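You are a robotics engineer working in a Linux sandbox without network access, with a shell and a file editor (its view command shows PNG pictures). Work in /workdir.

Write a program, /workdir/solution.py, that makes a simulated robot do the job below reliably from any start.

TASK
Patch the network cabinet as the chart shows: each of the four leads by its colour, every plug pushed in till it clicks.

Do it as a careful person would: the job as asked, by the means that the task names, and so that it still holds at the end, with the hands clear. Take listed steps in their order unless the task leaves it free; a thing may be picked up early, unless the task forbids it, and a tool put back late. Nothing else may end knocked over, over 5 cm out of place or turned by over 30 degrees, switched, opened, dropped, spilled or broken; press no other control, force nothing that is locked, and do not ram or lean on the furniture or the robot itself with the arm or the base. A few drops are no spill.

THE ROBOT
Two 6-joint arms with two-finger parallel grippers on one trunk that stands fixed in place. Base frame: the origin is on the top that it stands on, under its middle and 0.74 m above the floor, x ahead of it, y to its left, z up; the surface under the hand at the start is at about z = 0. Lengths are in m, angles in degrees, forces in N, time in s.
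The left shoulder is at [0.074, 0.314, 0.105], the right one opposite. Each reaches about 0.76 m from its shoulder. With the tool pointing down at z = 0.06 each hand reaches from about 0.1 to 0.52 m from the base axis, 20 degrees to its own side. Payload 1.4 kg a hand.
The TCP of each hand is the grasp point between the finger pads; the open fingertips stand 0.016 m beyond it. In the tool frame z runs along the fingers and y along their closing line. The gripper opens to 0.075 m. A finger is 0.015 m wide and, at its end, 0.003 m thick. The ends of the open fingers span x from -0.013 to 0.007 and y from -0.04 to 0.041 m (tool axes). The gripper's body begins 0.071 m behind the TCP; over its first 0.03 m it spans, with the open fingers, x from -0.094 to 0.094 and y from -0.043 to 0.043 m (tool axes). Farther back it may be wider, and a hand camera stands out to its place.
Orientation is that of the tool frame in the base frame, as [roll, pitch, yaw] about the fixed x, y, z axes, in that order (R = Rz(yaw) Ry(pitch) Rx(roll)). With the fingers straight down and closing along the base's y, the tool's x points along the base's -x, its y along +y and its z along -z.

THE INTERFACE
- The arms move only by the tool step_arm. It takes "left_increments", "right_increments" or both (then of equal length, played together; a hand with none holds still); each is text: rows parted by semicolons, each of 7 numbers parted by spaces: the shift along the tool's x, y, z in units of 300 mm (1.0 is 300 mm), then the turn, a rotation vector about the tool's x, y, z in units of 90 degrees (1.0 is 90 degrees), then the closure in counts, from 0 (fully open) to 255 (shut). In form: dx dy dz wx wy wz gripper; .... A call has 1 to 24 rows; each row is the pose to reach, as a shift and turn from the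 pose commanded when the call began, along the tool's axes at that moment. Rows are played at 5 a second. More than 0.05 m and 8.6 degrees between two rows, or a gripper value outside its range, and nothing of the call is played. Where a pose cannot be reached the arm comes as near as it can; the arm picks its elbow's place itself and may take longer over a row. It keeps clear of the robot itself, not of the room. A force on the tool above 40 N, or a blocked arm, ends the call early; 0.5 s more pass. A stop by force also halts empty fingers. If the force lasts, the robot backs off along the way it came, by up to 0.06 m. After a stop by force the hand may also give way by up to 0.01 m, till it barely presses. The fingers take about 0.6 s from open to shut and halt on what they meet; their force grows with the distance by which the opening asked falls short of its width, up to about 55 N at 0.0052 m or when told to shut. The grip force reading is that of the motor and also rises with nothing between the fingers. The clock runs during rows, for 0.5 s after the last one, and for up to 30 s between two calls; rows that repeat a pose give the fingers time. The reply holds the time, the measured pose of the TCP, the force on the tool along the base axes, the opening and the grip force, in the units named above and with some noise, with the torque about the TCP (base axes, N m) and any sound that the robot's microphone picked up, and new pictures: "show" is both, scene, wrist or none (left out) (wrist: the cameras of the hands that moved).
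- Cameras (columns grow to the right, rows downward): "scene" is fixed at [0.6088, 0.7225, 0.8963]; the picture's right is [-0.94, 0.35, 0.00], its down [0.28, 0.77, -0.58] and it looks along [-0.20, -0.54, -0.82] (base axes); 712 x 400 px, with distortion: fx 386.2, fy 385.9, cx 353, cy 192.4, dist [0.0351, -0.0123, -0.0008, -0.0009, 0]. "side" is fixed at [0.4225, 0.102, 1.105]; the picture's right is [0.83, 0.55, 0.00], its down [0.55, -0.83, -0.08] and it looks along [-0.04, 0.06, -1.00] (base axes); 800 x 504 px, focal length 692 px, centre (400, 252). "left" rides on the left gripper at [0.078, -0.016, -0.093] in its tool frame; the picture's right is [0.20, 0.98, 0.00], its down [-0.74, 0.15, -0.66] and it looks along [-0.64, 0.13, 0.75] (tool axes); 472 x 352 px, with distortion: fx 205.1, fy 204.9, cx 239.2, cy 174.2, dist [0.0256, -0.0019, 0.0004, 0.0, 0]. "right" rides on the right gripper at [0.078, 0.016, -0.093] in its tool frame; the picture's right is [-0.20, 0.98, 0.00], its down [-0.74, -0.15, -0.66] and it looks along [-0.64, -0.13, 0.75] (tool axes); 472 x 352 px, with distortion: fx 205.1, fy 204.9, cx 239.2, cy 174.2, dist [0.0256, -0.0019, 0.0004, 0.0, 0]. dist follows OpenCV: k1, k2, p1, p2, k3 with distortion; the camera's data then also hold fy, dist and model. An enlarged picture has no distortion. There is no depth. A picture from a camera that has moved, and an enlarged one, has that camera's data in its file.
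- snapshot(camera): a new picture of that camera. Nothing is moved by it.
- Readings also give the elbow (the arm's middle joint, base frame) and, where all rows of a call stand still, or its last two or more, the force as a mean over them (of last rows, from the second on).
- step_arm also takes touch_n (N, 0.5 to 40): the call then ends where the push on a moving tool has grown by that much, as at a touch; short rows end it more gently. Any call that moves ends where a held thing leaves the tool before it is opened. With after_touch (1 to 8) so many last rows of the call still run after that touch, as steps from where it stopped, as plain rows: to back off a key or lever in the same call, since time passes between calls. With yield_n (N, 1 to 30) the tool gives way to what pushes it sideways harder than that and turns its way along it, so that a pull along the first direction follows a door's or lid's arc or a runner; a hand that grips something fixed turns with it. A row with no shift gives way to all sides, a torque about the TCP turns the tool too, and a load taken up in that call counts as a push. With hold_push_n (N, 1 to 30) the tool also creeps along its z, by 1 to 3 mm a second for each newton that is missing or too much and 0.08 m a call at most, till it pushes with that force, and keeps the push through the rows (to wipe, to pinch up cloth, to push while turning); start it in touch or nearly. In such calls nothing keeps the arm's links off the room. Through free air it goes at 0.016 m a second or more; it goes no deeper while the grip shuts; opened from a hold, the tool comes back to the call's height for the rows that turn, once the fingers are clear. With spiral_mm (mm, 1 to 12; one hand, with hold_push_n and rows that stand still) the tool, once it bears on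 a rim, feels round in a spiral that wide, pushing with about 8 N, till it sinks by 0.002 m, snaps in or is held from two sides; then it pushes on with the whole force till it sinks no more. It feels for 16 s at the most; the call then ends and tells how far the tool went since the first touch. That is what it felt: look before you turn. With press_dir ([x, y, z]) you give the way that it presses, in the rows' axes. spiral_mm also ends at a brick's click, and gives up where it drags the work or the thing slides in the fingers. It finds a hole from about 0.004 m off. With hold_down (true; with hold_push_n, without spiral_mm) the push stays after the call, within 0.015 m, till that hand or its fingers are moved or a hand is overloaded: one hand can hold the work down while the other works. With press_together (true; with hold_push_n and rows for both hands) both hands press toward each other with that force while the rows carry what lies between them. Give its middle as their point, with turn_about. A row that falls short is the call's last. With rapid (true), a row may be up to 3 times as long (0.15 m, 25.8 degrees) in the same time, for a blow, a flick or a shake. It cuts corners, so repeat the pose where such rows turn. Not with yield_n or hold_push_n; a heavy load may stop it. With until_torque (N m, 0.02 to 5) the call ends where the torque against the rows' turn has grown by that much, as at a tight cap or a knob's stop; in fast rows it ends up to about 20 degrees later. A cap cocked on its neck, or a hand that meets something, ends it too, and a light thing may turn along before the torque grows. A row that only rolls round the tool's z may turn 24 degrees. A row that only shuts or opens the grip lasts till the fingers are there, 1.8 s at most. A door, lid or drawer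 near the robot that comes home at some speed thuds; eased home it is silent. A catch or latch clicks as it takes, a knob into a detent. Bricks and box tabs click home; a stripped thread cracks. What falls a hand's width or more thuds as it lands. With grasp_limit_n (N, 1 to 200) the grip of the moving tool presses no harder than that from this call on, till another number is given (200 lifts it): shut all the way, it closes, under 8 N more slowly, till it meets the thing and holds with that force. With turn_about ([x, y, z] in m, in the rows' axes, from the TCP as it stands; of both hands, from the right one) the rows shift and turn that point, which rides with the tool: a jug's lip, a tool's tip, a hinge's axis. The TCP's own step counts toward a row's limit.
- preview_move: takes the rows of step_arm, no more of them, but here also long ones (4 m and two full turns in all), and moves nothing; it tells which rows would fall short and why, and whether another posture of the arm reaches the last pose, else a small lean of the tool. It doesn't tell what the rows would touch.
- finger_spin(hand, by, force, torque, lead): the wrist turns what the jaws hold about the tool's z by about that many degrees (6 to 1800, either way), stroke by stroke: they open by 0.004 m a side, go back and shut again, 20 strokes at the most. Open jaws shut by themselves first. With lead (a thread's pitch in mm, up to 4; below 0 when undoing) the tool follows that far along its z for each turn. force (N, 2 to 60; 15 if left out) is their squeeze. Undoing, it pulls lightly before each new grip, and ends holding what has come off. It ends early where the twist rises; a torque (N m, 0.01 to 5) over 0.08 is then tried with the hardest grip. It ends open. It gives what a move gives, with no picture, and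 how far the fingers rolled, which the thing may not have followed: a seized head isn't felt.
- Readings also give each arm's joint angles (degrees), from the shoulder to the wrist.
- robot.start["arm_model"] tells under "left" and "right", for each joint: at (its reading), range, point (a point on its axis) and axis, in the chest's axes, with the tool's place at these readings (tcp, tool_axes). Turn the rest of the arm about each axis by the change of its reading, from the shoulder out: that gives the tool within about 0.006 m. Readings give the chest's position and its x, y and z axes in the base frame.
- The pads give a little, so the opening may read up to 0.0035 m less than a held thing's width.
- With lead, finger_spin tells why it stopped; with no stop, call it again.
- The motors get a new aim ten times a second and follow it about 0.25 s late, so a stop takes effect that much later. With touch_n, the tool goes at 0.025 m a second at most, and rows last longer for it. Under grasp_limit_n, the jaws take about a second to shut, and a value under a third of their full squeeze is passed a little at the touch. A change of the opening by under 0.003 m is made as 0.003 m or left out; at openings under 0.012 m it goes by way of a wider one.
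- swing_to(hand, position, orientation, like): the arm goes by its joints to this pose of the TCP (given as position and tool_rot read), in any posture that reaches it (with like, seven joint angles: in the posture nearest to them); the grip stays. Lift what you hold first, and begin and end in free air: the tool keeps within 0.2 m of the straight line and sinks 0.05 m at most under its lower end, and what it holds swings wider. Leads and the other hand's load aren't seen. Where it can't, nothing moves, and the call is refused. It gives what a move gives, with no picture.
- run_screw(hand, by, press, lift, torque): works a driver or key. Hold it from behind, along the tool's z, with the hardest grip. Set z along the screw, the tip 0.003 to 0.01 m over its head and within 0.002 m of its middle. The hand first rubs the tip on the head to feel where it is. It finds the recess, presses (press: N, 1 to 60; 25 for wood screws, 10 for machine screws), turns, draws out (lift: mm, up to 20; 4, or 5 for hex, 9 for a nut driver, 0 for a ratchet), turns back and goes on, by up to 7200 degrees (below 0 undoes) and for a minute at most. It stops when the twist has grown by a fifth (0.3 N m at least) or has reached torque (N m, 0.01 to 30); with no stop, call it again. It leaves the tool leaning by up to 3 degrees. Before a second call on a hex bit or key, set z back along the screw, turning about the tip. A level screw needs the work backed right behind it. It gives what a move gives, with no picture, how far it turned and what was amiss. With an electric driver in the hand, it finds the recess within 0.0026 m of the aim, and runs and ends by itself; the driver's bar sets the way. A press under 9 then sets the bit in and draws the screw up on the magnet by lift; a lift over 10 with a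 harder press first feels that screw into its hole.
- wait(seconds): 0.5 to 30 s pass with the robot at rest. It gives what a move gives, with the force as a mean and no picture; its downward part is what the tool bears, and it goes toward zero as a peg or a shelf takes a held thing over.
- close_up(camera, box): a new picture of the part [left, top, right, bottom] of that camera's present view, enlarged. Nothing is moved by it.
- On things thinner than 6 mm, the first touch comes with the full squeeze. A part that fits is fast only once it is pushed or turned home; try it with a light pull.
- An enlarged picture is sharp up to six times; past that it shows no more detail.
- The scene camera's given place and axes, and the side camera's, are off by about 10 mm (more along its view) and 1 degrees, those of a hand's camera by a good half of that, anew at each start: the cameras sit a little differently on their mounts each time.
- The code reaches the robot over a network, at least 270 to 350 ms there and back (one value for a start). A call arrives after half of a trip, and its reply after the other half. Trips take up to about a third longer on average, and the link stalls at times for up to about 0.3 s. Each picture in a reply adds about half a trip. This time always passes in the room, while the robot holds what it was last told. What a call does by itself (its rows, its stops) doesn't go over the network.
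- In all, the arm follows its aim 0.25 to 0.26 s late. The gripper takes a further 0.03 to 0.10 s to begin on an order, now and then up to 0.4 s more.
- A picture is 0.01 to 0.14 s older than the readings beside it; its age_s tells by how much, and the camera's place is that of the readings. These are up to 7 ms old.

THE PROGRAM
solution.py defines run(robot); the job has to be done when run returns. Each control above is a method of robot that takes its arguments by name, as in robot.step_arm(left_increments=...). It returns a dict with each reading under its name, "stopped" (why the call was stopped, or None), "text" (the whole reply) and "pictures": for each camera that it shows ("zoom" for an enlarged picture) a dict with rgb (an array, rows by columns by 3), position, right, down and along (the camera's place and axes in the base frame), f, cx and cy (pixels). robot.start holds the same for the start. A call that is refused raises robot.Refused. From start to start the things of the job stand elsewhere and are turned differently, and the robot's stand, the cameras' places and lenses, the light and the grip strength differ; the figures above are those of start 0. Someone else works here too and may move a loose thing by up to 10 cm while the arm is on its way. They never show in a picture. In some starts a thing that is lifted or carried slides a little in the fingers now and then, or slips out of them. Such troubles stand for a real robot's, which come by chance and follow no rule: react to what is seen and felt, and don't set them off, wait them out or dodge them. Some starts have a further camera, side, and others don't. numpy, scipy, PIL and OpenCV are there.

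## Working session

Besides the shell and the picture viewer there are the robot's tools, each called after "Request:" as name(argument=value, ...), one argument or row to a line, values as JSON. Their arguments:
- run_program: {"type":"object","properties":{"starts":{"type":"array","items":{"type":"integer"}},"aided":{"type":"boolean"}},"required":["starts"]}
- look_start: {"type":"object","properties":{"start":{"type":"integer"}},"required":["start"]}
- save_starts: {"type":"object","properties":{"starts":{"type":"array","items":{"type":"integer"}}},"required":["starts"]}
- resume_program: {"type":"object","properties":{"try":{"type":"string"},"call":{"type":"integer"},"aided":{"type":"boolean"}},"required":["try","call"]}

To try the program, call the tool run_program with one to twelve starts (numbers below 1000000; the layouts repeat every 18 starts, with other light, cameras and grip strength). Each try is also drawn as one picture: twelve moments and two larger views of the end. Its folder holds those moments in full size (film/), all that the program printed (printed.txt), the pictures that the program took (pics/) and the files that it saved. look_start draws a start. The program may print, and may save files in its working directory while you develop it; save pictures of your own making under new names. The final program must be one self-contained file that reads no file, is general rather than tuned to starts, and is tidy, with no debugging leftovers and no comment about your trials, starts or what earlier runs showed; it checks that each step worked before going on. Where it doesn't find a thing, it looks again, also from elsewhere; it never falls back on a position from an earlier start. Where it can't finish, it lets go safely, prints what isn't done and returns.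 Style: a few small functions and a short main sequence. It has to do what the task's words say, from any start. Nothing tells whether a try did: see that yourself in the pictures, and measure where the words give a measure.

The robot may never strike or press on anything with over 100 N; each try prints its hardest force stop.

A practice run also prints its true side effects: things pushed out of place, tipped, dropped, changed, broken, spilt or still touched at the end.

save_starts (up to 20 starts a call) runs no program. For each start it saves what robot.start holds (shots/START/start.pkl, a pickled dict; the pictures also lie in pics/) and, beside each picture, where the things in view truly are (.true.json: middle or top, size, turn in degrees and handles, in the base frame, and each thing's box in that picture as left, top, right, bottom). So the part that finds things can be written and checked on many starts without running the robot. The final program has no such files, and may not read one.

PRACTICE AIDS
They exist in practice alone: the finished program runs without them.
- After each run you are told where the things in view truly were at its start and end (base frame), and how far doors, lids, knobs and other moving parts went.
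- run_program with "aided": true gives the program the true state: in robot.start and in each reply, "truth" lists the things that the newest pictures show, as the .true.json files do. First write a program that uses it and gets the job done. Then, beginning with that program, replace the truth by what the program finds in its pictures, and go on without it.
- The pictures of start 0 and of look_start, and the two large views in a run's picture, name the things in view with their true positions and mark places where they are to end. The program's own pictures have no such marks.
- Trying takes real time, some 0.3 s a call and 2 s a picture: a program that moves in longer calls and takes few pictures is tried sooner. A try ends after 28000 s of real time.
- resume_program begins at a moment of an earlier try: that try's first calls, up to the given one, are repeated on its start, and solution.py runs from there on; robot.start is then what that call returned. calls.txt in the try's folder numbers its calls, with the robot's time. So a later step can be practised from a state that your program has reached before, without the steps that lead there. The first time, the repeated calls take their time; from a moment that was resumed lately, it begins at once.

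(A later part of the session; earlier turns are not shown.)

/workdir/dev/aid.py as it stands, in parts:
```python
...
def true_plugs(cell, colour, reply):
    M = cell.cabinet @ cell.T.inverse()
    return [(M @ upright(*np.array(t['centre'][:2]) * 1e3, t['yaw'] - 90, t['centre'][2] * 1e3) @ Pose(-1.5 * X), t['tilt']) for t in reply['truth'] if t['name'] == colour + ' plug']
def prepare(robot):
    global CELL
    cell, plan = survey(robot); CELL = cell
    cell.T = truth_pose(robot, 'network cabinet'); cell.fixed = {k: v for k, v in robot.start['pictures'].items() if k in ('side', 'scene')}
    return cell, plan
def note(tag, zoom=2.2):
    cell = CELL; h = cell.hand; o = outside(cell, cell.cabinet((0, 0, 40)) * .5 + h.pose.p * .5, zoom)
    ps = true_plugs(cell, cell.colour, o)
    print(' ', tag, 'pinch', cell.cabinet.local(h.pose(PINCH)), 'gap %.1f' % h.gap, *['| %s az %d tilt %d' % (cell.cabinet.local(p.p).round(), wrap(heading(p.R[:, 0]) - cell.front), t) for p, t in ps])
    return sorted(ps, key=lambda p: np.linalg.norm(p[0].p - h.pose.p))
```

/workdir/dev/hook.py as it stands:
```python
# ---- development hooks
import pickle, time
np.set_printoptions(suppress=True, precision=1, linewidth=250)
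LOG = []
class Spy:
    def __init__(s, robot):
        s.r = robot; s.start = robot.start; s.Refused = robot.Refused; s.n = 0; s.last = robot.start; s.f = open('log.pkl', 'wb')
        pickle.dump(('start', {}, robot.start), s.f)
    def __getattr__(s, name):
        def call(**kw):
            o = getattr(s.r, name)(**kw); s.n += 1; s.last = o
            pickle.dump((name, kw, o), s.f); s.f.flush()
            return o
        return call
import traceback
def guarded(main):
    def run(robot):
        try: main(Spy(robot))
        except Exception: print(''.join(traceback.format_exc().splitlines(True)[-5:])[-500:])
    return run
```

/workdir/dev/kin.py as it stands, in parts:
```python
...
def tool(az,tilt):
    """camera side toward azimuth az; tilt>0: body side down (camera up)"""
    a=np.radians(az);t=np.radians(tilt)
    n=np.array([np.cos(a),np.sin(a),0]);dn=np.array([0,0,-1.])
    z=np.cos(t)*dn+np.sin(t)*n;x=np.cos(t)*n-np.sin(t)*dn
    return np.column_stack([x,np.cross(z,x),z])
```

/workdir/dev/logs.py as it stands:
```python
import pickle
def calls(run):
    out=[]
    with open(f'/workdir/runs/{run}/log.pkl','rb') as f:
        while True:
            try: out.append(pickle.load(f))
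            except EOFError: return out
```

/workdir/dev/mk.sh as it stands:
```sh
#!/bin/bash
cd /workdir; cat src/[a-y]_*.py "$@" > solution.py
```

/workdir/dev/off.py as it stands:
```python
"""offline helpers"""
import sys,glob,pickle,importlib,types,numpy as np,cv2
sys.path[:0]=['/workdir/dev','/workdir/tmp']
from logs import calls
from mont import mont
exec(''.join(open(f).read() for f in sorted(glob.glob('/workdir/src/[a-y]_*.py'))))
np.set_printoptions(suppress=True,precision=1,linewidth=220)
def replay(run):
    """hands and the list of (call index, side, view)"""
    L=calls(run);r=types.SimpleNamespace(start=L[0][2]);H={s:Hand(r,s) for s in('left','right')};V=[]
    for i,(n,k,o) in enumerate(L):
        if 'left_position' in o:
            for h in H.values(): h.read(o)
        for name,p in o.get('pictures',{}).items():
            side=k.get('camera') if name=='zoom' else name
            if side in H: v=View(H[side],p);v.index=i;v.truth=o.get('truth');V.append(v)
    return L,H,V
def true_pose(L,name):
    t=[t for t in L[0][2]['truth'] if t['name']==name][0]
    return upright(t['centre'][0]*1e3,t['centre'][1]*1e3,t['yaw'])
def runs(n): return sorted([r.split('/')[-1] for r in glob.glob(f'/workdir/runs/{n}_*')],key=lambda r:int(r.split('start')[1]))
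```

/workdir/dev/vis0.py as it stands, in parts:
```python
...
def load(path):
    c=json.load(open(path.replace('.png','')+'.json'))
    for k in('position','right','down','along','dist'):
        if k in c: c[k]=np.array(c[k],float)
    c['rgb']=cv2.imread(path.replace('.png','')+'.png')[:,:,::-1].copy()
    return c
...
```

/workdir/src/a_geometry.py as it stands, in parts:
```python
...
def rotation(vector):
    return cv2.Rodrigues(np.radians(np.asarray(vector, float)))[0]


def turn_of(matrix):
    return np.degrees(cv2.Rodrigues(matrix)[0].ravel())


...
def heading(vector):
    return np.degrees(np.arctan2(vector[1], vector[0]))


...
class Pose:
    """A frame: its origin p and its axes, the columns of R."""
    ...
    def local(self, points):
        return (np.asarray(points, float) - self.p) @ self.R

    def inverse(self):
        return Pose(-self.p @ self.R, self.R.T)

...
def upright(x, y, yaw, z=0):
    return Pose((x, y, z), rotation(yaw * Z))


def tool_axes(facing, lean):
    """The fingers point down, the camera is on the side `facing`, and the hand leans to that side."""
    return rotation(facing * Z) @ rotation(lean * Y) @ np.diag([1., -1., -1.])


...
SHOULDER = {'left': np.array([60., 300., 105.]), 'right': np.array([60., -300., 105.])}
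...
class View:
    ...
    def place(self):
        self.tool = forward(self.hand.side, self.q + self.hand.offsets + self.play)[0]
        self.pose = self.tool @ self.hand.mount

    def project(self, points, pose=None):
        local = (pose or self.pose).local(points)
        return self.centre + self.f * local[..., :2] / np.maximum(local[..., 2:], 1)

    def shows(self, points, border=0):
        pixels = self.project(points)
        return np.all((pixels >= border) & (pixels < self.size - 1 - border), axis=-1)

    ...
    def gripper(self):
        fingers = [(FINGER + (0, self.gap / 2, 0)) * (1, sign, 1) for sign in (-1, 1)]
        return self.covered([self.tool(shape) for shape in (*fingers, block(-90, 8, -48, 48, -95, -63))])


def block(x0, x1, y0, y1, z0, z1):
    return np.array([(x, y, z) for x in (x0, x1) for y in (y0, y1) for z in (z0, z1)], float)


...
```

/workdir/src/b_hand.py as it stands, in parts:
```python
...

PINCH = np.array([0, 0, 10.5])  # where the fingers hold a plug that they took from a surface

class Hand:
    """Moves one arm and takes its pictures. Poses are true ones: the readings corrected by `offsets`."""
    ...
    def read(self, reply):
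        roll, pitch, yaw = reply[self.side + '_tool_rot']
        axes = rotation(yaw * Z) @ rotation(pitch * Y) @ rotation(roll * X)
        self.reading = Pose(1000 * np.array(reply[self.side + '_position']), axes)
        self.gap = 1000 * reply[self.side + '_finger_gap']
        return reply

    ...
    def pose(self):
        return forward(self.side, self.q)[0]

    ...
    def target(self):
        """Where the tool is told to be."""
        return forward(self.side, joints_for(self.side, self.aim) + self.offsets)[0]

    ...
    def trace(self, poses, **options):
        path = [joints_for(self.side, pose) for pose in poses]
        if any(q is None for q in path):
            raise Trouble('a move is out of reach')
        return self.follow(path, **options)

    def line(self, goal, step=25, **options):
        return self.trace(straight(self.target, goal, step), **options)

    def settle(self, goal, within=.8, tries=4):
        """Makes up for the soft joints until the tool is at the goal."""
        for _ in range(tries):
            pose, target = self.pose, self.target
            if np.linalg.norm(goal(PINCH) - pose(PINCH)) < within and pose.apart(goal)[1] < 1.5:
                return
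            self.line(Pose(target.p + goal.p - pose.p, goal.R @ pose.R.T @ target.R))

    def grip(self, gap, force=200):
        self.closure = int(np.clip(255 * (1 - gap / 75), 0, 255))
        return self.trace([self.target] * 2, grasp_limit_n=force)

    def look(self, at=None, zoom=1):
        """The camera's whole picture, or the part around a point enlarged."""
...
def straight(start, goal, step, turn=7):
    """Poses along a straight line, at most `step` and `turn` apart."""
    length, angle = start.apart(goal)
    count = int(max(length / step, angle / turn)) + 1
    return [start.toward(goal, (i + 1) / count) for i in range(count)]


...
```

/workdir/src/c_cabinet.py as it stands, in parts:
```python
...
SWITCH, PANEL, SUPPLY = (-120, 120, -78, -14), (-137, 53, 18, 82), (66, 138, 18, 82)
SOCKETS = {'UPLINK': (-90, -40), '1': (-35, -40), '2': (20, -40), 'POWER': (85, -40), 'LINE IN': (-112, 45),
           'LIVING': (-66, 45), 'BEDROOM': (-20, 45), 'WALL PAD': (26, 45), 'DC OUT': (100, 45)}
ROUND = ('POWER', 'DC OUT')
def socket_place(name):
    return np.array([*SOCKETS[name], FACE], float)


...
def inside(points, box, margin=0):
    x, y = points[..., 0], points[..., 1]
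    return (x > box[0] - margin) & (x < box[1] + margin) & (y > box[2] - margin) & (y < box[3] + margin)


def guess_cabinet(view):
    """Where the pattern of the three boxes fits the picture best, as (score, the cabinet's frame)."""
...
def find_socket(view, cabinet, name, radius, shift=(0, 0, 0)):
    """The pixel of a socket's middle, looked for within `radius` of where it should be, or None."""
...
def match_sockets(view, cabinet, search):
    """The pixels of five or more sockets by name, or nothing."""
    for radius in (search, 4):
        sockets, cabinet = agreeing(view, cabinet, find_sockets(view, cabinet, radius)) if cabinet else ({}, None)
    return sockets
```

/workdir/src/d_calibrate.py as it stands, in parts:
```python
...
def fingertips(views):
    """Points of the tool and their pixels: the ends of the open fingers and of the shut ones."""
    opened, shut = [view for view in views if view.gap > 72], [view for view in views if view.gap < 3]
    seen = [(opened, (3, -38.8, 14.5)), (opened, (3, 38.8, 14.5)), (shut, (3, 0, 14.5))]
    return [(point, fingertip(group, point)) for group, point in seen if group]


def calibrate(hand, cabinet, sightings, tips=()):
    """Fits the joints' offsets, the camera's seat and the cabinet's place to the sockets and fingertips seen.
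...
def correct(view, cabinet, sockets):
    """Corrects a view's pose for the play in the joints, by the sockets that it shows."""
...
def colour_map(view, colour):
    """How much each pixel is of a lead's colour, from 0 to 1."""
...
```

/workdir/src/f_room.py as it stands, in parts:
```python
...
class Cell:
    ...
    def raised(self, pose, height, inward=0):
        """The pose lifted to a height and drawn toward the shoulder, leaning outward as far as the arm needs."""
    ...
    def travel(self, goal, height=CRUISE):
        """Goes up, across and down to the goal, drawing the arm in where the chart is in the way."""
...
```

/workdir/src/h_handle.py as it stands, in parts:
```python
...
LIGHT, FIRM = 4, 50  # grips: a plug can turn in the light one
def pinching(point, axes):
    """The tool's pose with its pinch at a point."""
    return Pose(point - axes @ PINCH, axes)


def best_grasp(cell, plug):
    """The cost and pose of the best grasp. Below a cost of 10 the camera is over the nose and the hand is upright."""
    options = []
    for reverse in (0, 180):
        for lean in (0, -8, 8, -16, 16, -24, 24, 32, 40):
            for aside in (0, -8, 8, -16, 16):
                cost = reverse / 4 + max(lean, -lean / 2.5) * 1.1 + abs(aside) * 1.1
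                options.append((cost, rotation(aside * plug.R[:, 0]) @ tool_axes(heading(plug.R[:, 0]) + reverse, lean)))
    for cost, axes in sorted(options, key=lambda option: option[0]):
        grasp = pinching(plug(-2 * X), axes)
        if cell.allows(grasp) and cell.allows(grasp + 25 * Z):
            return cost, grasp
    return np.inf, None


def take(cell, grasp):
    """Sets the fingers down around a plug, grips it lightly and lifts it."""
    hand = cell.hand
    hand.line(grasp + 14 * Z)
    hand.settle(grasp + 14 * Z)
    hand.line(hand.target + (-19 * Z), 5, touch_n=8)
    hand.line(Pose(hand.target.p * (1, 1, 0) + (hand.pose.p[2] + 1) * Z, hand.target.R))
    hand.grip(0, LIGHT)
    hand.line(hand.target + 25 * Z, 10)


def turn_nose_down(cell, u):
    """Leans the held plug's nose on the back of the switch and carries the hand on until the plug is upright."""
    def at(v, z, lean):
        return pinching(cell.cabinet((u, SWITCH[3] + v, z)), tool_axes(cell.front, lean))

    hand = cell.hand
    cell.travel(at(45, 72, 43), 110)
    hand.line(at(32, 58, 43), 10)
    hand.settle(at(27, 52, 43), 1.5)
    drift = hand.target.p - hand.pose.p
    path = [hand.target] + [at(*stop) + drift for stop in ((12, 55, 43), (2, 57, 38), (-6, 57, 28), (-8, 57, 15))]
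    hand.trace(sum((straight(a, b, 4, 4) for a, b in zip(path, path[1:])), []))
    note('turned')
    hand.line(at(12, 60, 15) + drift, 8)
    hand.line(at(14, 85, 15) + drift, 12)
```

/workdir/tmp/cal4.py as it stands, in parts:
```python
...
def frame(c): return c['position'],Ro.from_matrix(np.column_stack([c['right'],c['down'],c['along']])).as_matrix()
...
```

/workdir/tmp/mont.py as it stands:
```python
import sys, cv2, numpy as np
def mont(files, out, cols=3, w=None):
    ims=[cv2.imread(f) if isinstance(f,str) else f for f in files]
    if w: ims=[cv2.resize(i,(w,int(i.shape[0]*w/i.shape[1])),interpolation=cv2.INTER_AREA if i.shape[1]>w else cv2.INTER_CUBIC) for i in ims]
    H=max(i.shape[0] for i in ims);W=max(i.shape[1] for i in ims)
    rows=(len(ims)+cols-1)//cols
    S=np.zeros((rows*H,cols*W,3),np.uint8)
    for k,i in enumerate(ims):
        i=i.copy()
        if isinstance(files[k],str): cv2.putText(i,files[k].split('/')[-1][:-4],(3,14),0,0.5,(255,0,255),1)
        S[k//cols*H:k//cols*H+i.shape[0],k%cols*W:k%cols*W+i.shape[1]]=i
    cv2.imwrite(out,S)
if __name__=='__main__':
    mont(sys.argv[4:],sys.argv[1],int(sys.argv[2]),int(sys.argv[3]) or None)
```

Request:
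run_program(
  starts=[2,5],
  aided=true,
)

```text
start 2: the program ran to its end; ended at 142 s after 96 calls; force stops 0; side effects: net green lead a is still touched; picture: runs/015_start2/film.png
truly, at the start (base frame, m): yellow lead middle [0.659, 0.252, 0.003]; yellow plug middle [0.589, 0.337, 0.006], turned -129.0 degrees; yellow plug middle [0.561, 0.303, 0.006], turned -129.0 degrees; green lead middle [0.554, 0.399, 0.003]; green plug middle [0.48, 0.479, 0.006], turned -130.0 degrees; green plug middle [0.452, 0.445, 0.006], turned -130.0 degrees; red lead middle [0.291, -0.029, 0.003]; red plug middle [0.206, 0.041, 0.006], turned -118.0 degrees; red plug middle [0.185, 0.002, 0.006], turned -118.0 degrees; black lead middle [0.188, -0.117, 0.003]; black plug middle [0.123, -0.03, 0.006], turned -132.0 degrees; black plug middle [0.094, -0.063, 0.006], turned -132.0 degrees; network cabinet middle [0.403, 0.156, 0.021], turned -119.0 degrees; patch chart middle [0.648, -0.027, 0.133], turned -145.0 degrees
truly, at the end (base frame, m): yellow lead middle [0.659, 0.252, 0.003]; yellow plug middle [0.589, 0.337, 0.006], turned -129.0 degrees; yellow plug middle [0.561, 0.303, 0.006], turned -129.0 degrees; green lead middle [0.548, 0.207, 0.046]; green plug middle [0.432, 0.186, 0.09], turned 154.0 degrees; green plug middle [0.496, 0.325, 0.007], turned 50.0 degrees; red lead middle [0.291, -0.029, 0.003]; red plug middle [0.206, 0.041, 0.006], turned -118.0 degrees; red plug middle [0.185, 0.002, 0.006], turned -118.0 degrees; black lead middle [0.188, -0.117, 0.003]; black plug middle [0.123, -0.03, 0.006], turned -132.0 degrees; black plug middle [0.094, -0.063, 0.006], turned -132.0 degrees; network cabinet middle [0.403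, 0.156, 0.021], turned -119.0 degrees; patch chart middle [0.648, -0.027, 0.133], turned -145.0 degrees
green BEDROOM cost 0.0
  lifted pinch [-319.   -85.1   31.9] gap 14.3 | [-312.  -91.   28.] az -11 tilt 90 | [-276.  -96.    6.] az -11 tilt 90
  turned pinch [-39.5  -6.1  60.6] gap 14.5 | [-41.   3.  53.] az 0 tilt 29 | [-224.  -35.    7.] az 115 tilt 90
  up pinch [-38.4   0.6  83.1] gap 14.3 | [-39.   8.  75.] az 0 tilt 30 | [-215.  -25.    8.] az 48 tilt 86
  seen off [0.5 2.4 0. ]
  touch pinch [-19.6  50.7  74.2] gap 13.4 | [-21.  63.  68.] az 1 tilt 1 | [-196.   -2.    9.] az 53 tilt 83
   None 
  pushed pinch [-21.7  53.1  72.2] gap 13.4 | [-23.  68.  68.] az 0 tilt 6 | [-196.   -2.    9.] az 53 tilt 83
  away pinch [-15.5 -47.3 142.9] gap 29.4 | [-42.  70.  51.] az 20 tilt 90 | [-193.   -4.    7.] az -142 tilt 90
green 1 cost 8.8
  lifted pinch [-43.2  75.7  76.9] gap 11.8 | [-36.  78.  79.] az -48 tilt 109 | [-194.   -4.    7.] az -175 tilt 90
  turned pinch [-38.1 -20.1  59.8] gap 11.8 | [-38. -11.  65.] az -89 tilt 94 | [-192.   -3.    9.] az 158 tilt 90
  up pinch [-39.    1.3  84.6] gap 11.8 | [-39.  11.  89.] az -87 tilt 95 | [-193.   -2.    7.] az 170 tilt 90
    cell.travel(hover, 100); h.settle(hover)
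    ~~~~~~~~~~~^^^^^^^^^^^^
  File "solution.py", line 611, in travel
    raise Trouble('the way is blocked')
<run_path>.Trouble: the way is blocked

start 5: the program ran to its end; ended at 158 s after 103 calls; force stops 0; side effects: none; picture: runs/015_start5/film.png
truly, at the start (base frame, m): yellow lead middle [0.208, -0.05, 0.003]; yellow plug middle [0.165, -0.152, 0.006], turned -34.0 degrees; green lead middle [0.163, 0.137, 0.003]; green plug middle [0.126, 0.033, 0.006], turned -8.0 degrees; green plug middle [0.17, 0.026, 0.006], turned -8.0 degrees; red lead middle [0.68, -0.257, 0.003]; red plug middle [0.589, -0.312, 0.006], turned -54.0 degrees; red plug middle [0.615, -0.348, 0.006], turned -54.0 degrees; black lead middle [0.532, -0.394, 0.003]; black plug middle [0.425, -0.424, 0.006], turned -45.0 degrees; black plug middle [0.456, -0.455, 0.006], turned -45.0 degrees; network cabinet middle [0.44, -0.16, 0.021], turned -61.0 degrees; patch chart middle [0.684, -0.021, 0.133], turned -46.0 degrees
truly, at the end (base frame, m): yellow lead middle [0.208, -0.05, 0.003]; yellow plug middle [0.129, -0.127, 0.006], turned -34.0 degrees; yellow plug middle [0.165, -0.152, 0.006], turned -34.0 degrees; green lead middle [0.484, 0.01, 0.035]; green plug middle [0.518, -0.113, 0.041], turned -159.0 degrees; green plug middle [0.351, 0.003, 0.006], turned 101.0 degrees; red lead middle [0.68, -0.257, 0.003]; red plug middle [0.589, -0.312, 0.006], turned -54.0 degrees; red plug middle [0.615, -0.348, 0.006], turned -54.0 degrees; black lead middle [0.532, -0.394, 0.003]; black plug middle [0.425, -0.424, 0.006], turned -45.0 degrees; black plug middle [0.456, -0.455, 0.006], turned -45.0 degrees; network cabinet middle [0.44, -0.16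, 0.021], turned -61.0 degrees; patch chart middle [0.684, -0.021, 0.133], turned -46.0 degrees
green BEDROOM cost 0.0
  lifted pinch [-324.7 -177.    32.9] gap 14.3 | [-319. -176.   29.] az 53 tilt 90 | [-295. -145.    6.] az 53 tilt 90
  turned pinch [-40.1  -3.2  61.3] gap 14.3 | [-39.   3.  55.] az 0 tilt 30 | [-213.   -6.    8.] az 145 tilt 90
  up pinch [-41.3   2.5  85.9] gap 14.3 | [-41.   7.  78.] az 0 tilt 31 | [-214.   -5.    7.] az 135 tilt 90
  touch pinch [-19.7  45.9  73.8] gap 13.5 | [-20.  54.  68.] az 0 tilt 1 | [-197.   10.   10.] az 65 tilt 81
   None 
  pushed pinch [-23.   51.4  72.1] gap 13.5 | [-21.  61.  68.] az -1 tilt 6 | [-196.   12.   10.] az 47 tilt 81
  away pinch [-29.9 -49.9 141.5] gap 29.5 | [-17.  56.  54.] az -82 tilt 108 | [-186.    2.    6.] az 154 tilt 90
green 1 cost 8.8
  lifted pinch [-16.1  50.2  52.5] gap 0.0 | [-2. 91. 41.] az -97 tilt 127 | [-186.   -0.    6.] az 162 tilt 90
  turned pinch [-39.4 -19.9  63.1] gap 0.0 | [-2. 91. 41.] az -97 tilt 127 | [-186.   -0.    6.] az 162 tilt 90
  up pinch [-39.3   3.7  89.1] gap 0.0 | [-2. 91. 41.] az -97 tilt 127 | [-186.   -0.    6.] az 162 tilt 90
    cell.travel(hover, 100); h.settle(hover)
    ~~~~~~~~~~~^^^^^^^^^^^^
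  File "solution.py", line 611, in travel
    raise Trouble('the way is blocked')
<run_path>.Trouble: the way is blocked
```

```bash
cd /workdir && ls runs/015_start2/pics | grep png | tr '\n' ' '; python3 tmp/mont.py tmp/m.png 4 470 $(ls runs/015_start2/pics/*zoom.png | tail -n +3 | head -12); cat > tmp/lg.py <<'EOF'
exec(open('/workdir/dev/off.py').read())
run,a,b=sys.argv[1],int(sys.argv[2]),int(sys.argv[3]);L=calls(run);side=sys.argv[4] if len(sys.argv)>4 else 'left';T=true_pose(L,'network cabinet');h=Hand(types.SimpleNamespace(start=L[0][2]),side)
for i,(n,k,o) in list(enumerate(L))[a:b]:
    if side+'_position' in o:
        h.read(o);print(i,{a:b for a,b in k.items() if 'incr' not in a and a!='press_dir'},T.local(h.pose(PINCH)),'F',np.array(o[side+'_contact_force'])@T.R,'%.1f'%h.gap,o.get('heard') or '',(o.get('stopped') or '')[:60])
EOF
python3 tmp/lg.py 015_start2 33 70
```

```text
000_left.png 000_right.png 000_scene.png 000_side.png 010_left.png 012_zoom.png 016_zoom.png 019_left.png 021_left.png 024_left.png 026_left.png 029_left.png 031_left.png 034_left.png 035_side.png 039_left.png 040_zoom.png 052_zoom.png 053_zoom.png 060_zoom.png 063_zoom.png 064_zoom.png 069_left.png 070_zoom.png 076_zoom.png 077_zoom.png 080_zoom.png 081_zoom.png 086_zoom.png 087_zoom.png 088_side.png 091_left.png 092_zoom.png 103_zoom.png 104_zoom.png 110_zoom.png 114_zoom.png 115_zoom.png 33 {} [-327.5  -84.1   25.3] F [ 1.1 -1.   0.4] 31.9  
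34 {} [-327.6  -83.2   22.3] F [ 2.5 -2.4 -0.2] 31.9  
35 {} [-327.4  -83.9   21.6] F [-3.   3.7  1. ] 31.9  
36 {} [-326.9  -84.8   21. ] F [-3.6  3.7  1. ] 31.9  
37 {} [-328.   -83.7   23.9] F [-3.4  4.5  0.4] 31.9  
38 {'touch_n': 8} [-327.6  -83.7   11.2] F [ 3.4 -2.8  0.2] 31.9  stopped in row 4 (left hand): the force on the tool changed 
39 {} [-328.   -82.9   12.1] F [ 3.5 -3.2 -1.2] 31.9  
40 {'grasp_limit_n': 4} [-327.3  -81.8   12.3] F [ 1.  -0.6 -0.2] 14.3  
41 {} [-327.   -83.3   35.1] F [-1.6  1.5 -1.1] 14.3  
44 {} [-35.5  39.9  93.9] F [-0.3  1.6  1. ] 14.3  
45 {} [-35.8  27.6  77.2] F [-0.1  1.8  1.1] 14.3  
46 {} [-35.7  22.9  71.3] F [-0.1  4.4  1.2] 14.3  
47 {} [-34.9   7.6  70. ] F [ 0.6 -1.  -0.2] 14.5  
49 {} [-33.9  13.2  68. ] F [-1.4 -2.5 -0.7] 14.3  
50 {} [-33.4  14.2  90.8] F [-0.   1.3 -1.7] 14.3  
53 {'grasp_limit_n': 50} [-33.4  13.9  92.8] F [ 0.5 -3.3 -1. ] 13.4  
54 {} [-14.1  53.7 101.8] F [-1.8  2.  -0.5] 13.4  
55 {} [-14.2  54.3 101.3] F [-0.6 -0.6  1.3] 13.4  
58 {} [-13.3  57.8  96.4] F [-0.5 -2.   1. ] 13.4  
59 {} [-13.1  57.9  94. ] F [-1.7  0.1  1.2] 13.4  
60 {} [-13.3  58.   94.2] F [-0.8  2.3  0.6] 13.4  
61 {'touch_n': 4} [-13.4  60.4  94.5] F [-0.  -0.9 -0.4] 13.4  stopped in row 3 (left hand): the force on the tool changed 
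64 {'hold_push_n': 25, 'spiral_mm': 4} [-15.8  61.6  94. ] F [-0.8  3.   5.2] 13.4  
67 {'grasp_limit_n': 200} [-17.   45.8  76.6] F [0.4 1.2 0.6] 29.4  
68 {} [-18.8  15.8 102.6] F [0.9 3.5 0.7] 29.4  
69 {} [ -9.  -39.2 163.7] F [0.  2.9 2.3] 29.4  
```

View /workdir/tmp/m.png

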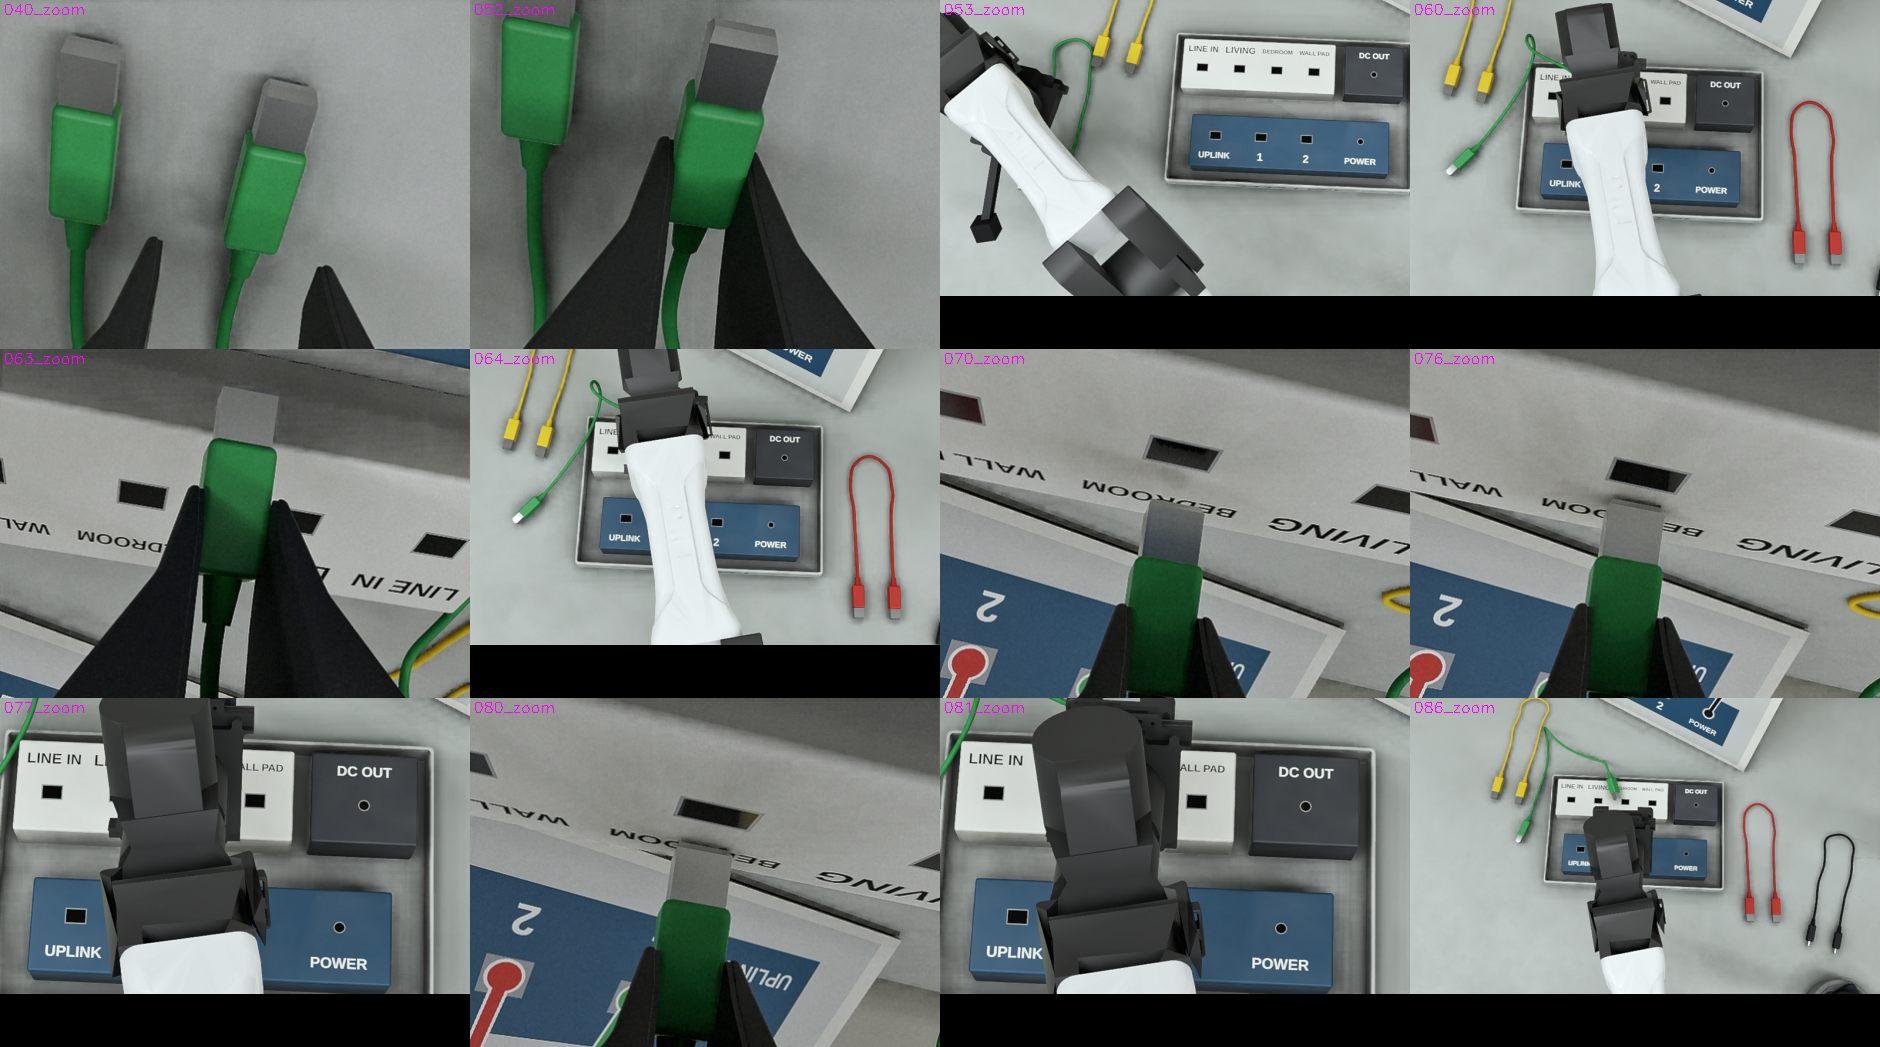

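```bash
cd /workdir && cat > src/e_plug.py <<'EOF'


# ------------------------------------------------------------------ seeing a plug
# A plug's frame is at the middle of its body, with x toward the nose and y across its width.

def ring(x, radius):
    return np.array([(x, radius * np.cos(a), radius * np.sin(a)) for a in np.radians(np.arange(0, 360, 30))])


def plug_parts(colour, rolled=False):
    """Corners of a plug's body, of the sleeve behind it and of its nose."""
    half = np.array([14, 6 if colour == 'black' else 7, 6])
    body = np.vstack([block(-1, 1, -1, 1, -1, 1) * (half - .8 + .8 * axis) for axis in (X, Y, Z)])
    nose = np.vstack([block(14, 25.5, -6, 6, -4, 4), block(27, 27, -6, 6, -2.5, 2.5)])
    parts = body, np.vstack([ring(-14, 4), ring(-24, 2.8)]), np.vstack([ring(14, 2.75), ring(24, 2.75)]) if colour == 'black' else nose
    return [part[:, [0, 2, 1]] if rolled else part for part in parts]


def outside(corners, pixels):
    """How far the pixels lie outside the convex outline of the corners; below 0 they are inside."""
    hull = corners[cv2.convexHull(corners.astype(np.float32), returnPoints=False).ravel()]
    normals = (np.roll(hull, -1, axis=0) - hull)[:, ::-1] * (1, -1)
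    normals /= np.linalg.norm(normals, axis=1, keepdims=True) + 1e-9
    return (pixels @ normals.T - (hull * normals).sum(axis=1)).max(axis=1)


class Patch:
    """The pixels of a view around a plug, with how much each is of the lead's colour."""

    def __init__(self, view, shade, parts, plug, blur):
        self.view, self.parts = view, parts
        scale = view.f / max(view.pose.local(plug.p)[2], 50)
        self.blur = max(blur * scale, .7)
        step = max(int(self.blur), 1)
        corners = view.project(plug(np.vstack(parts)))
        low, high = (np.clip(edge, 0, view.size).astype(int) for edge in (corners.min(0) - 12 * scale, corners.max(0) + 12 * scale))
        pixels = np.mgrid[low[0]:high[0]:step, low[1]:high[1]:step].reshape(2, -1).T
        body, sleeve, nose = (outside(view.project(plug(part)), pixels) for part in parts)
        cable = outside(view.project(plug(np.vstack([ring(-22, 3.5), ring(-45, 12)]))), pixels)
        hidden = cv2.dilate(view.gripper().astype(np.uint8), np.ones((2 * step + 1,) * 2))[pixels[:, 1], pixels[:, 0]] > 0
        keep = (np.minimum(body, sleeve) < 2 * scale + 2 * self.blur) & (cable > self.blur) & ~hidden
        self.pixels = pixels[keep]
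        self.shade = cv2.GaussianBlur(shade, (0, 0), self.blur)[self.pixels[:, 1], self.pixels[:, 0]]
        self.area = (step / scale) ** 2

    def misfit(self, plug):
        """For each pixel, by how much its colour differs from that of a plug at this pose; weighted by its area."""
        body, sleeve, nose = (.5 - .5 * np.tanh(.85 * outside(self.view.project(plug(part)), self.pixels) / self.blur)
                              for part in self.parts)
        in_front = np.clip(plug.local(self.view.pose.p)[0] - 14, 0, 1)
        return (np.maximum(body, sleeve) * (1 - in_front * nose) - self.shade) * self.area ** .5


def fit_plug(shades, parts, plug, spread, blurs=(2.5, 1, .4)):
    """Fits a plug's pose to views and their colour maps; `spread` is how unsure its shifts and turns are.

    Gives the pose, the part of the plug's outline that the colour does not match, and the area seen.
    """
    x, spread = np.zeros(6), np.asarray(spread, float)

    def moved(x):
        return plug @ Pose(x[:3] * spread[:3], rotation(x[3:] * spread[3:]))

    for blur in blurs:
        patches = [Patch(view, shade, parts, moved(x), blur) for view, shade in shades]
        x = least_squares(lambda x: np.concatenate([patch.misfit(moved(x)) for patch in patches] + [.7 * x]), x,
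                          diff_step=1e-3, ftol=1e-3, max_nfev=15).x
    area = sum(len(patch.pixels) * patch.area for patch in patches)
    return moved(x), sum((patch.misfit(moved(x)) ** 2).sum() for patch in patches) / max(area, 1), area
EOF
cat >> dev/off.py <<'EOF'
def calibrated(run):
    """replays a run and calibrates as the program did"""
    L,H,V=replay(run);T=true_pose(L,'network cabinet')
    side=min(SHOULDER,key=lambda s:abs(T.local(SHOULDER[s])[0]));h=H[side];V=[v for v in V if v.hand is h]
    import os
    f=f'/workdir/runs/{run}/cal.pkl'
    if os.path.exists(f): h.offsets,mp,mR,cp,cR=pickle.load(open(f,'rb'));h.mount=Pose(mp,mR);cab=Pose(cp,cR)
    else:
        stop=min([v.index for v in V if 5<v.gap<70]+[1e9]);vs=[v for v in V if v.index<stop]
        for z in [v for v in vs if v.f>250]:
            c=guess_cabinet(z)[1];s=match_sockets(z,c,30)
            if len(s)>=7: break
        cab=calibrate(h,c,[(z,s)])[0];S=[(z,s)]
        for v in vs: v.place()
        S+=[(v,match_sockets(v,cab,20)) for v in vs if v.f<250 and v.index>z.index];S=[s for s in S if s[1]]
        cab,e=calibrate(h,cab,S,fingertips([v for v in vs if v.f<250]))
        pickle.dump((h.offsets,h.mount.p,h.mount.R,cab.p,cab.R),open(f,'wb'))
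    for v in V: v.play=np.zeros(6);v.place()
    return L,h,V,cab,T
def draw(v,parts,plug,k=2):
    im=cv2.resize(v.rgb,None,fx=k,fy=k,interpolation=cv2.INTER_CUBIC)[...,::-1].copy()
    for p in parts: cv2.polylines(im,[cv2.convexHull(((v.project(plug(p))+.5)*k*8).astype(np.int32))],True,(255,0,255),1,cv2.LINE_AA,3)
    return im
EOF
cat > tmp/t8.py <<'EOF'
exec(open('/workdir/dev/off.py').read())
import time
ims=[]
for run in runs('015'):
    L,h,V,cab,T=calibrated(run);M=cab@T.inverse();print(h.offsets,(h.given_mount.inverse()@h.mount).p,turn_of((h.given_mount.inverse()@h.mount).R))
    Z_=[v for v in V if v.f>500];parts=plug_parts('green')
    for v,beta in zip(Z_[:4],(None,90,45,45)):
        t=time.time();sh=[(v,colour_map(v,'green'))]
        if beta is None:
            tp=min([t for t in L[0][2]['truth'] if t['name']=='green plug'],key=lambda t:np.linalg.norm(np.array(t['centre'])*1e3-v.tool.p))
            p0=M@upright(*np.array(tp['centre'][:2])*1e3,tp['yaw']-90,6)@Pose(-1.5*X)
            p,e,a=fit_plug(sh,parts,p0,(10,10,3,3,3,10),(4,2,1,.4));d=p0.inverse()@p;print('table',d.p,turn_of(d.R),'%.3f %d'%(e,a))
        else:
            p0=v.tool@Pose((0,0,13),rotation((beta-90)*Y));p,e,a=fit_plug(sh,parts,p0,(6,.5,6,.7,10,.7),(4,2,1,.4,.2));d=v.tool.inverse()@p;print('hand',d.p,turn_of(d.R)+(0,90,0),'%.3f %d'%(e,a),'%.1fs'%(time.time()-t))
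        im=draw(v,parts,p);ims.append(im[:,200:750])
mont(ims,'tmp/m.png',4,450)
EOF
python3 tmp/t8.py
```

```text
[-0.  -0.3  1.3  4.8  0.6 -3.8] [-4.1  1.8 10.2] [-0.7  0.2  0.1]
table [-4.3 -7.8 -0.4] [ 0.2  0.7 -0.3] 0.002 751
hand [ 2.1  0.4 13.4] [ 0.1 89.6 -0.1] 0.002 471 0.3s
hand [-4.2  0.5 19.8] [-0.1 45.5 -0.2] 0.004 498 0.3s
hand [-3.4  0.3 18.2] [-0.2 41.9  0.1] 0.003 403 0.2s
[-0.  -0.1  0.5  0.8 -0.3 -1.1] [3.9 5.1 3.5] [ 0.2 -0.   0. ]
table [-1.  -3.8  0.3] [-0.9  1.   0.5] 0.002 740
hand [ 2.5 -0.5 12.6] [-0.  89.3 -0. ] 0.002 471 0.4s
hand [-3.5 -0.6 19.6] [ 0.2 48.2  0.1] 0.003 507 0.6s
hand [-3.6 -0.5 20. ] [ 0.2 49.3 -0.1] 0.003 440 0.4s
```

View /workdir/tmp/m.png

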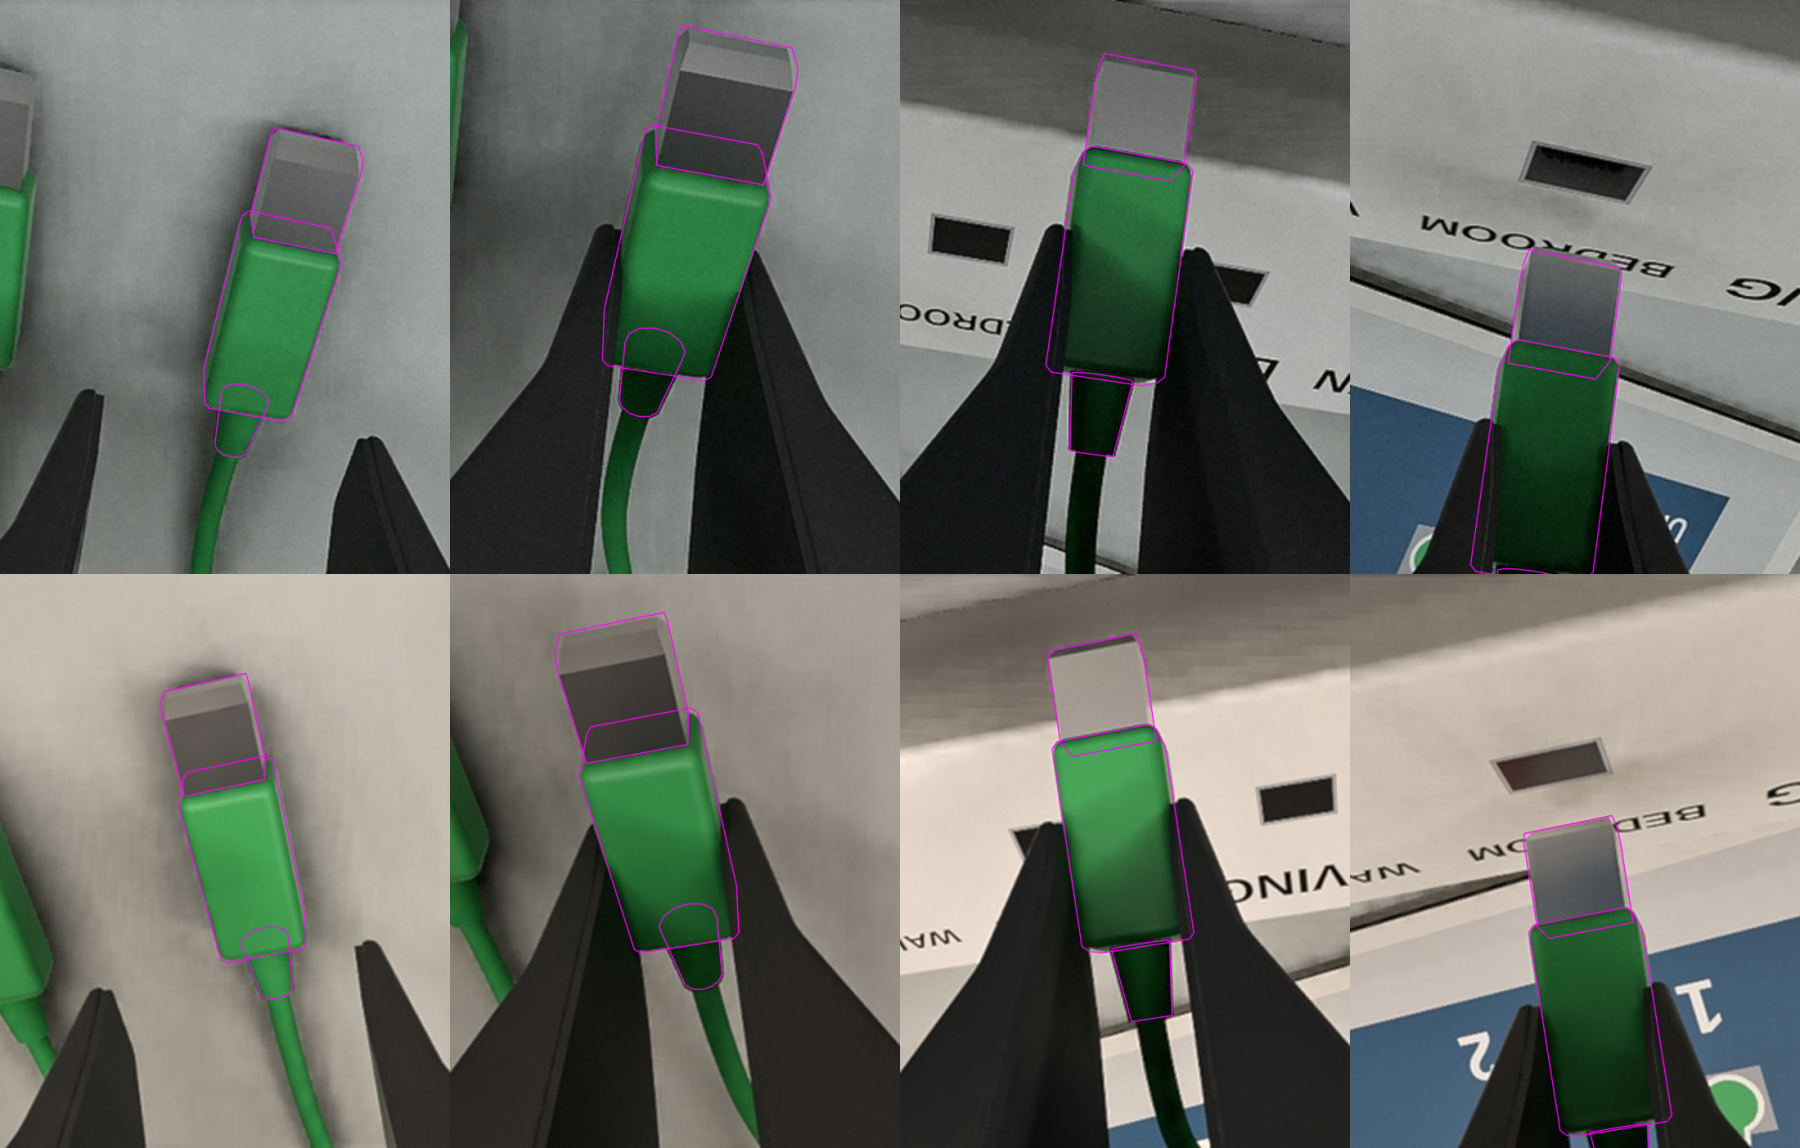

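```bash
cd /workdir && python3 - <<'EOF'
import sys;sys.path[:0]=['dev']
from logs import calls
L=calls('015_start2');o=L[64][2];print([k for k in o if not k.startswith(('left','right'))]);print([l for l in o['text'].split('\n') if not l.startswith(('left_','right_','chest'))][:6])
s=open('/workdir/src/b_hand.py').read()
s=s.replace("PINCH = np.array([0, 0, 10.5])","PINCH = np.array([-5, 0, 10.5])")
open('/workdir/src/b_hand.py','w').write(s)
s=open('/workdir/src/h_handle.py').read()
s=s.replace("pinching(plug(-2 * X), axes)","pinching(plug.p, axes)")
i=s.index('def take(')
s=s[:i]+'''def take(cell, grasp):
    """Sets the fingers down around a plug, grips it lightly and lifts it."""
    hand = cell.hand
    hand.line(grasp + 14 * Z)
    hand.settle(grasp + 14 * Z, 1.2, 3)
    hand.line(hand.target + (-20 * Z), 5, touch_n=8)
    hand.line(Pose(hand.target.p * (1, 1, 0) + hand.pose.p[2] * Z, hand.target.R))
    hand.grip(0, LIGHT)
    hand.line(hand.target + 25 * Z, 10)


def in_hand(cell, colour, guess):
    """The held plug's pose in the tool's frame."""
    hand = cell.hand
    view = hand.look(hand.pose(guess.p), 3.2)
    plug, error, area = fit_plug([(view, colour_map(view, colour))], plug_parts(colour), view.tool @ guess,
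                                 (6, .5, 6, .7, 20, .7), (4, 2, 1, .4, .2))
    return view.tool.inverse() @ plug


def droop(held):
    """The angle from the fingers' direction to that of the held plug's nose, toward the camera's side."""
    return heading(held.R[[2, 0], 0])


def turn_nose_down(cell, u, held):
    """Leans the held plug's nose on the back of the switch and carries the hand on until the plug is upright."""
    def at(v, z, lean):
        return pinching(cell.cabinet((u, SWITCH[3] + v, z)), tool_axes(cell.front, lean))

    hand = cell.hand
    cell.travel(at(42, 72, 44), 110)
    hand.line(at(31, 56, 44), 10)
    hand.settle(at(26, 49, 44), 1.5)
    drift = hand.target.p - hand.pose.p
    path = [hand.target] + [at(*stop) + drift for stop in ((12, 50, 44), (2, 55, 42), (-5, 59, 36), (-9, 60, 26), (-9, 60, 12))]
    hand.trace(sum((straight(a, b, 4, 4) for a, b in zip(path, path[1:])), []))
    note('turned')
    hand.line(at(12, 61, 12) + drift, 8)
    hand.line(at(14, 85, 12) + drift, 12)
'''
open('/workdir/src/h_handle.py','w').write(s)
EOF
cat > dev/s4.py <<'EOF'
def show(tag, held): print('  ', tag, held.p, '%.1f' % droop(held))
def insert(cell, name, colour, held):
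    h = cell.hand; S = cell.cabinet(socket_place(name)); tip = (24 if name in ROUND else 27) * X
    h.grip(0, FIRM)
    def over(z):
        axes = tool_axes(cell.front, droop(held)); return Pose(S + z * Z - axes @ held(tip), axes)
    cell.travel(over(12), 100); h.settle(over(12), 1.5)
    held = in_hand(cell, colour, held); show('hover', held)
    v = h.look(); so = {n: find_socket(v, cell.cabinet, n, 6) for n in SOCKETS if n not in cell.plugged and v.shows(cell.cabinet(socket_place(n)), 10)}
    so = {n: p for n, p in so.items() if p is not None}; t0 = v.tool
    if len(so) >= 2: correct(v, cell.cabinet, so)
    shift = t0(held(tip)) - v.tool(held(tip)); print('   play', len(so), cell.cabinet.R.T @ shift); S = S + shift
    h.settle(over(3), .6)
    print('   tip', cell.cabinet.R.T @ (h.pose(held(tip)) - S))
    h.line(h.target + (-9 * Z), 3, touch_n=4); h.look(S + 10 * Z, 4); note('touch', 4)
    print('   tip', cell.cabinet.R.T @ (h.pose(held(tip)) - S))
    o = h.trace([h.target] * 10, hold_push_n=25, spiral_mm=4, press_dir=[float(x) for x in h.aim.R.T @ -Z])
    print('   tip', cell.cabinet.R.T @ (h.pose(held(tip)) - S), o.get('heard'), (o['stopped'] or '')[:150], {k: v for k, v in o.items() if 'spiral' in k or 'feel' in k or 'seek' in k}); h.look(S + 10 * Z, 3); note('pushed', 4)
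    h.aim = h.reading
    h.grip(30); h.line(h.target @ Pose(-40 * Z), 10)
    return o.get('heard')
@guarded
def run(robot):
    cell, plan = prepare(robot); h = cell.hand
    for colour, u in (('green', -40), ('red', 60), ('yellow', -100), ('black', 100)):
        cell.colour = colour
        for name in plan[colour][:1]:
            ps = [p for p, t in true_plugs(cell, colour, outside(cell)) if t > 30]
            (cost, grasp), plug = min([(best_grasp(cell, p), p) for p in ps], key=lambda e: e[0][0])
            print(colour, name, 'cost', cost)
            if cost > 10: continue
            h.grip(32); cell.travel(grasp + 35 * Z); v = h.look(plug.p, 2.5)
            plug, e, a = fit_plug([(v, colour_map(v, colour))], plug_parts(colour), plug, (10, 10, 2, 2, 2, 10), (4, 2, 1, .4)); print('   fit %.3f %d' % (e, a))
            take(cell, best_grasp(cell, plug)[1])
            held = in_hand(cell, colour, Pose(PINCH, np.eye(3))); show('lifted', held)
            turn_nose_down(cell, u, held)
            held = in_hand(cell, colour, Pose(PINCH + 3 * Z, rotation(-68 * Y))); show('up', held); note('up')
            if insert(cell, name, colour, held): cell.plugged[name] = colour
            cell.travel(cell.raised(h.target, 160, 60)); note('away', 1.6); outside(cell, cell.cabinet.p, 2, 'scene')
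EOF
dev/mk.sh dev/hook.py dev/aid.py dev/s4.py; python3 -c "import solution"
```

```text
['stopped', 'text', 'time', 'the left tool went since the first touch', 'chest position', 'chest axes', 'truth', 'pictures']
['time: 104.1', "left joints allow a turn about the tool's z of: [110.0, -130.0]", 'the left tool went since the first touch: [0.0021, 0.0, -0.0011]']
```

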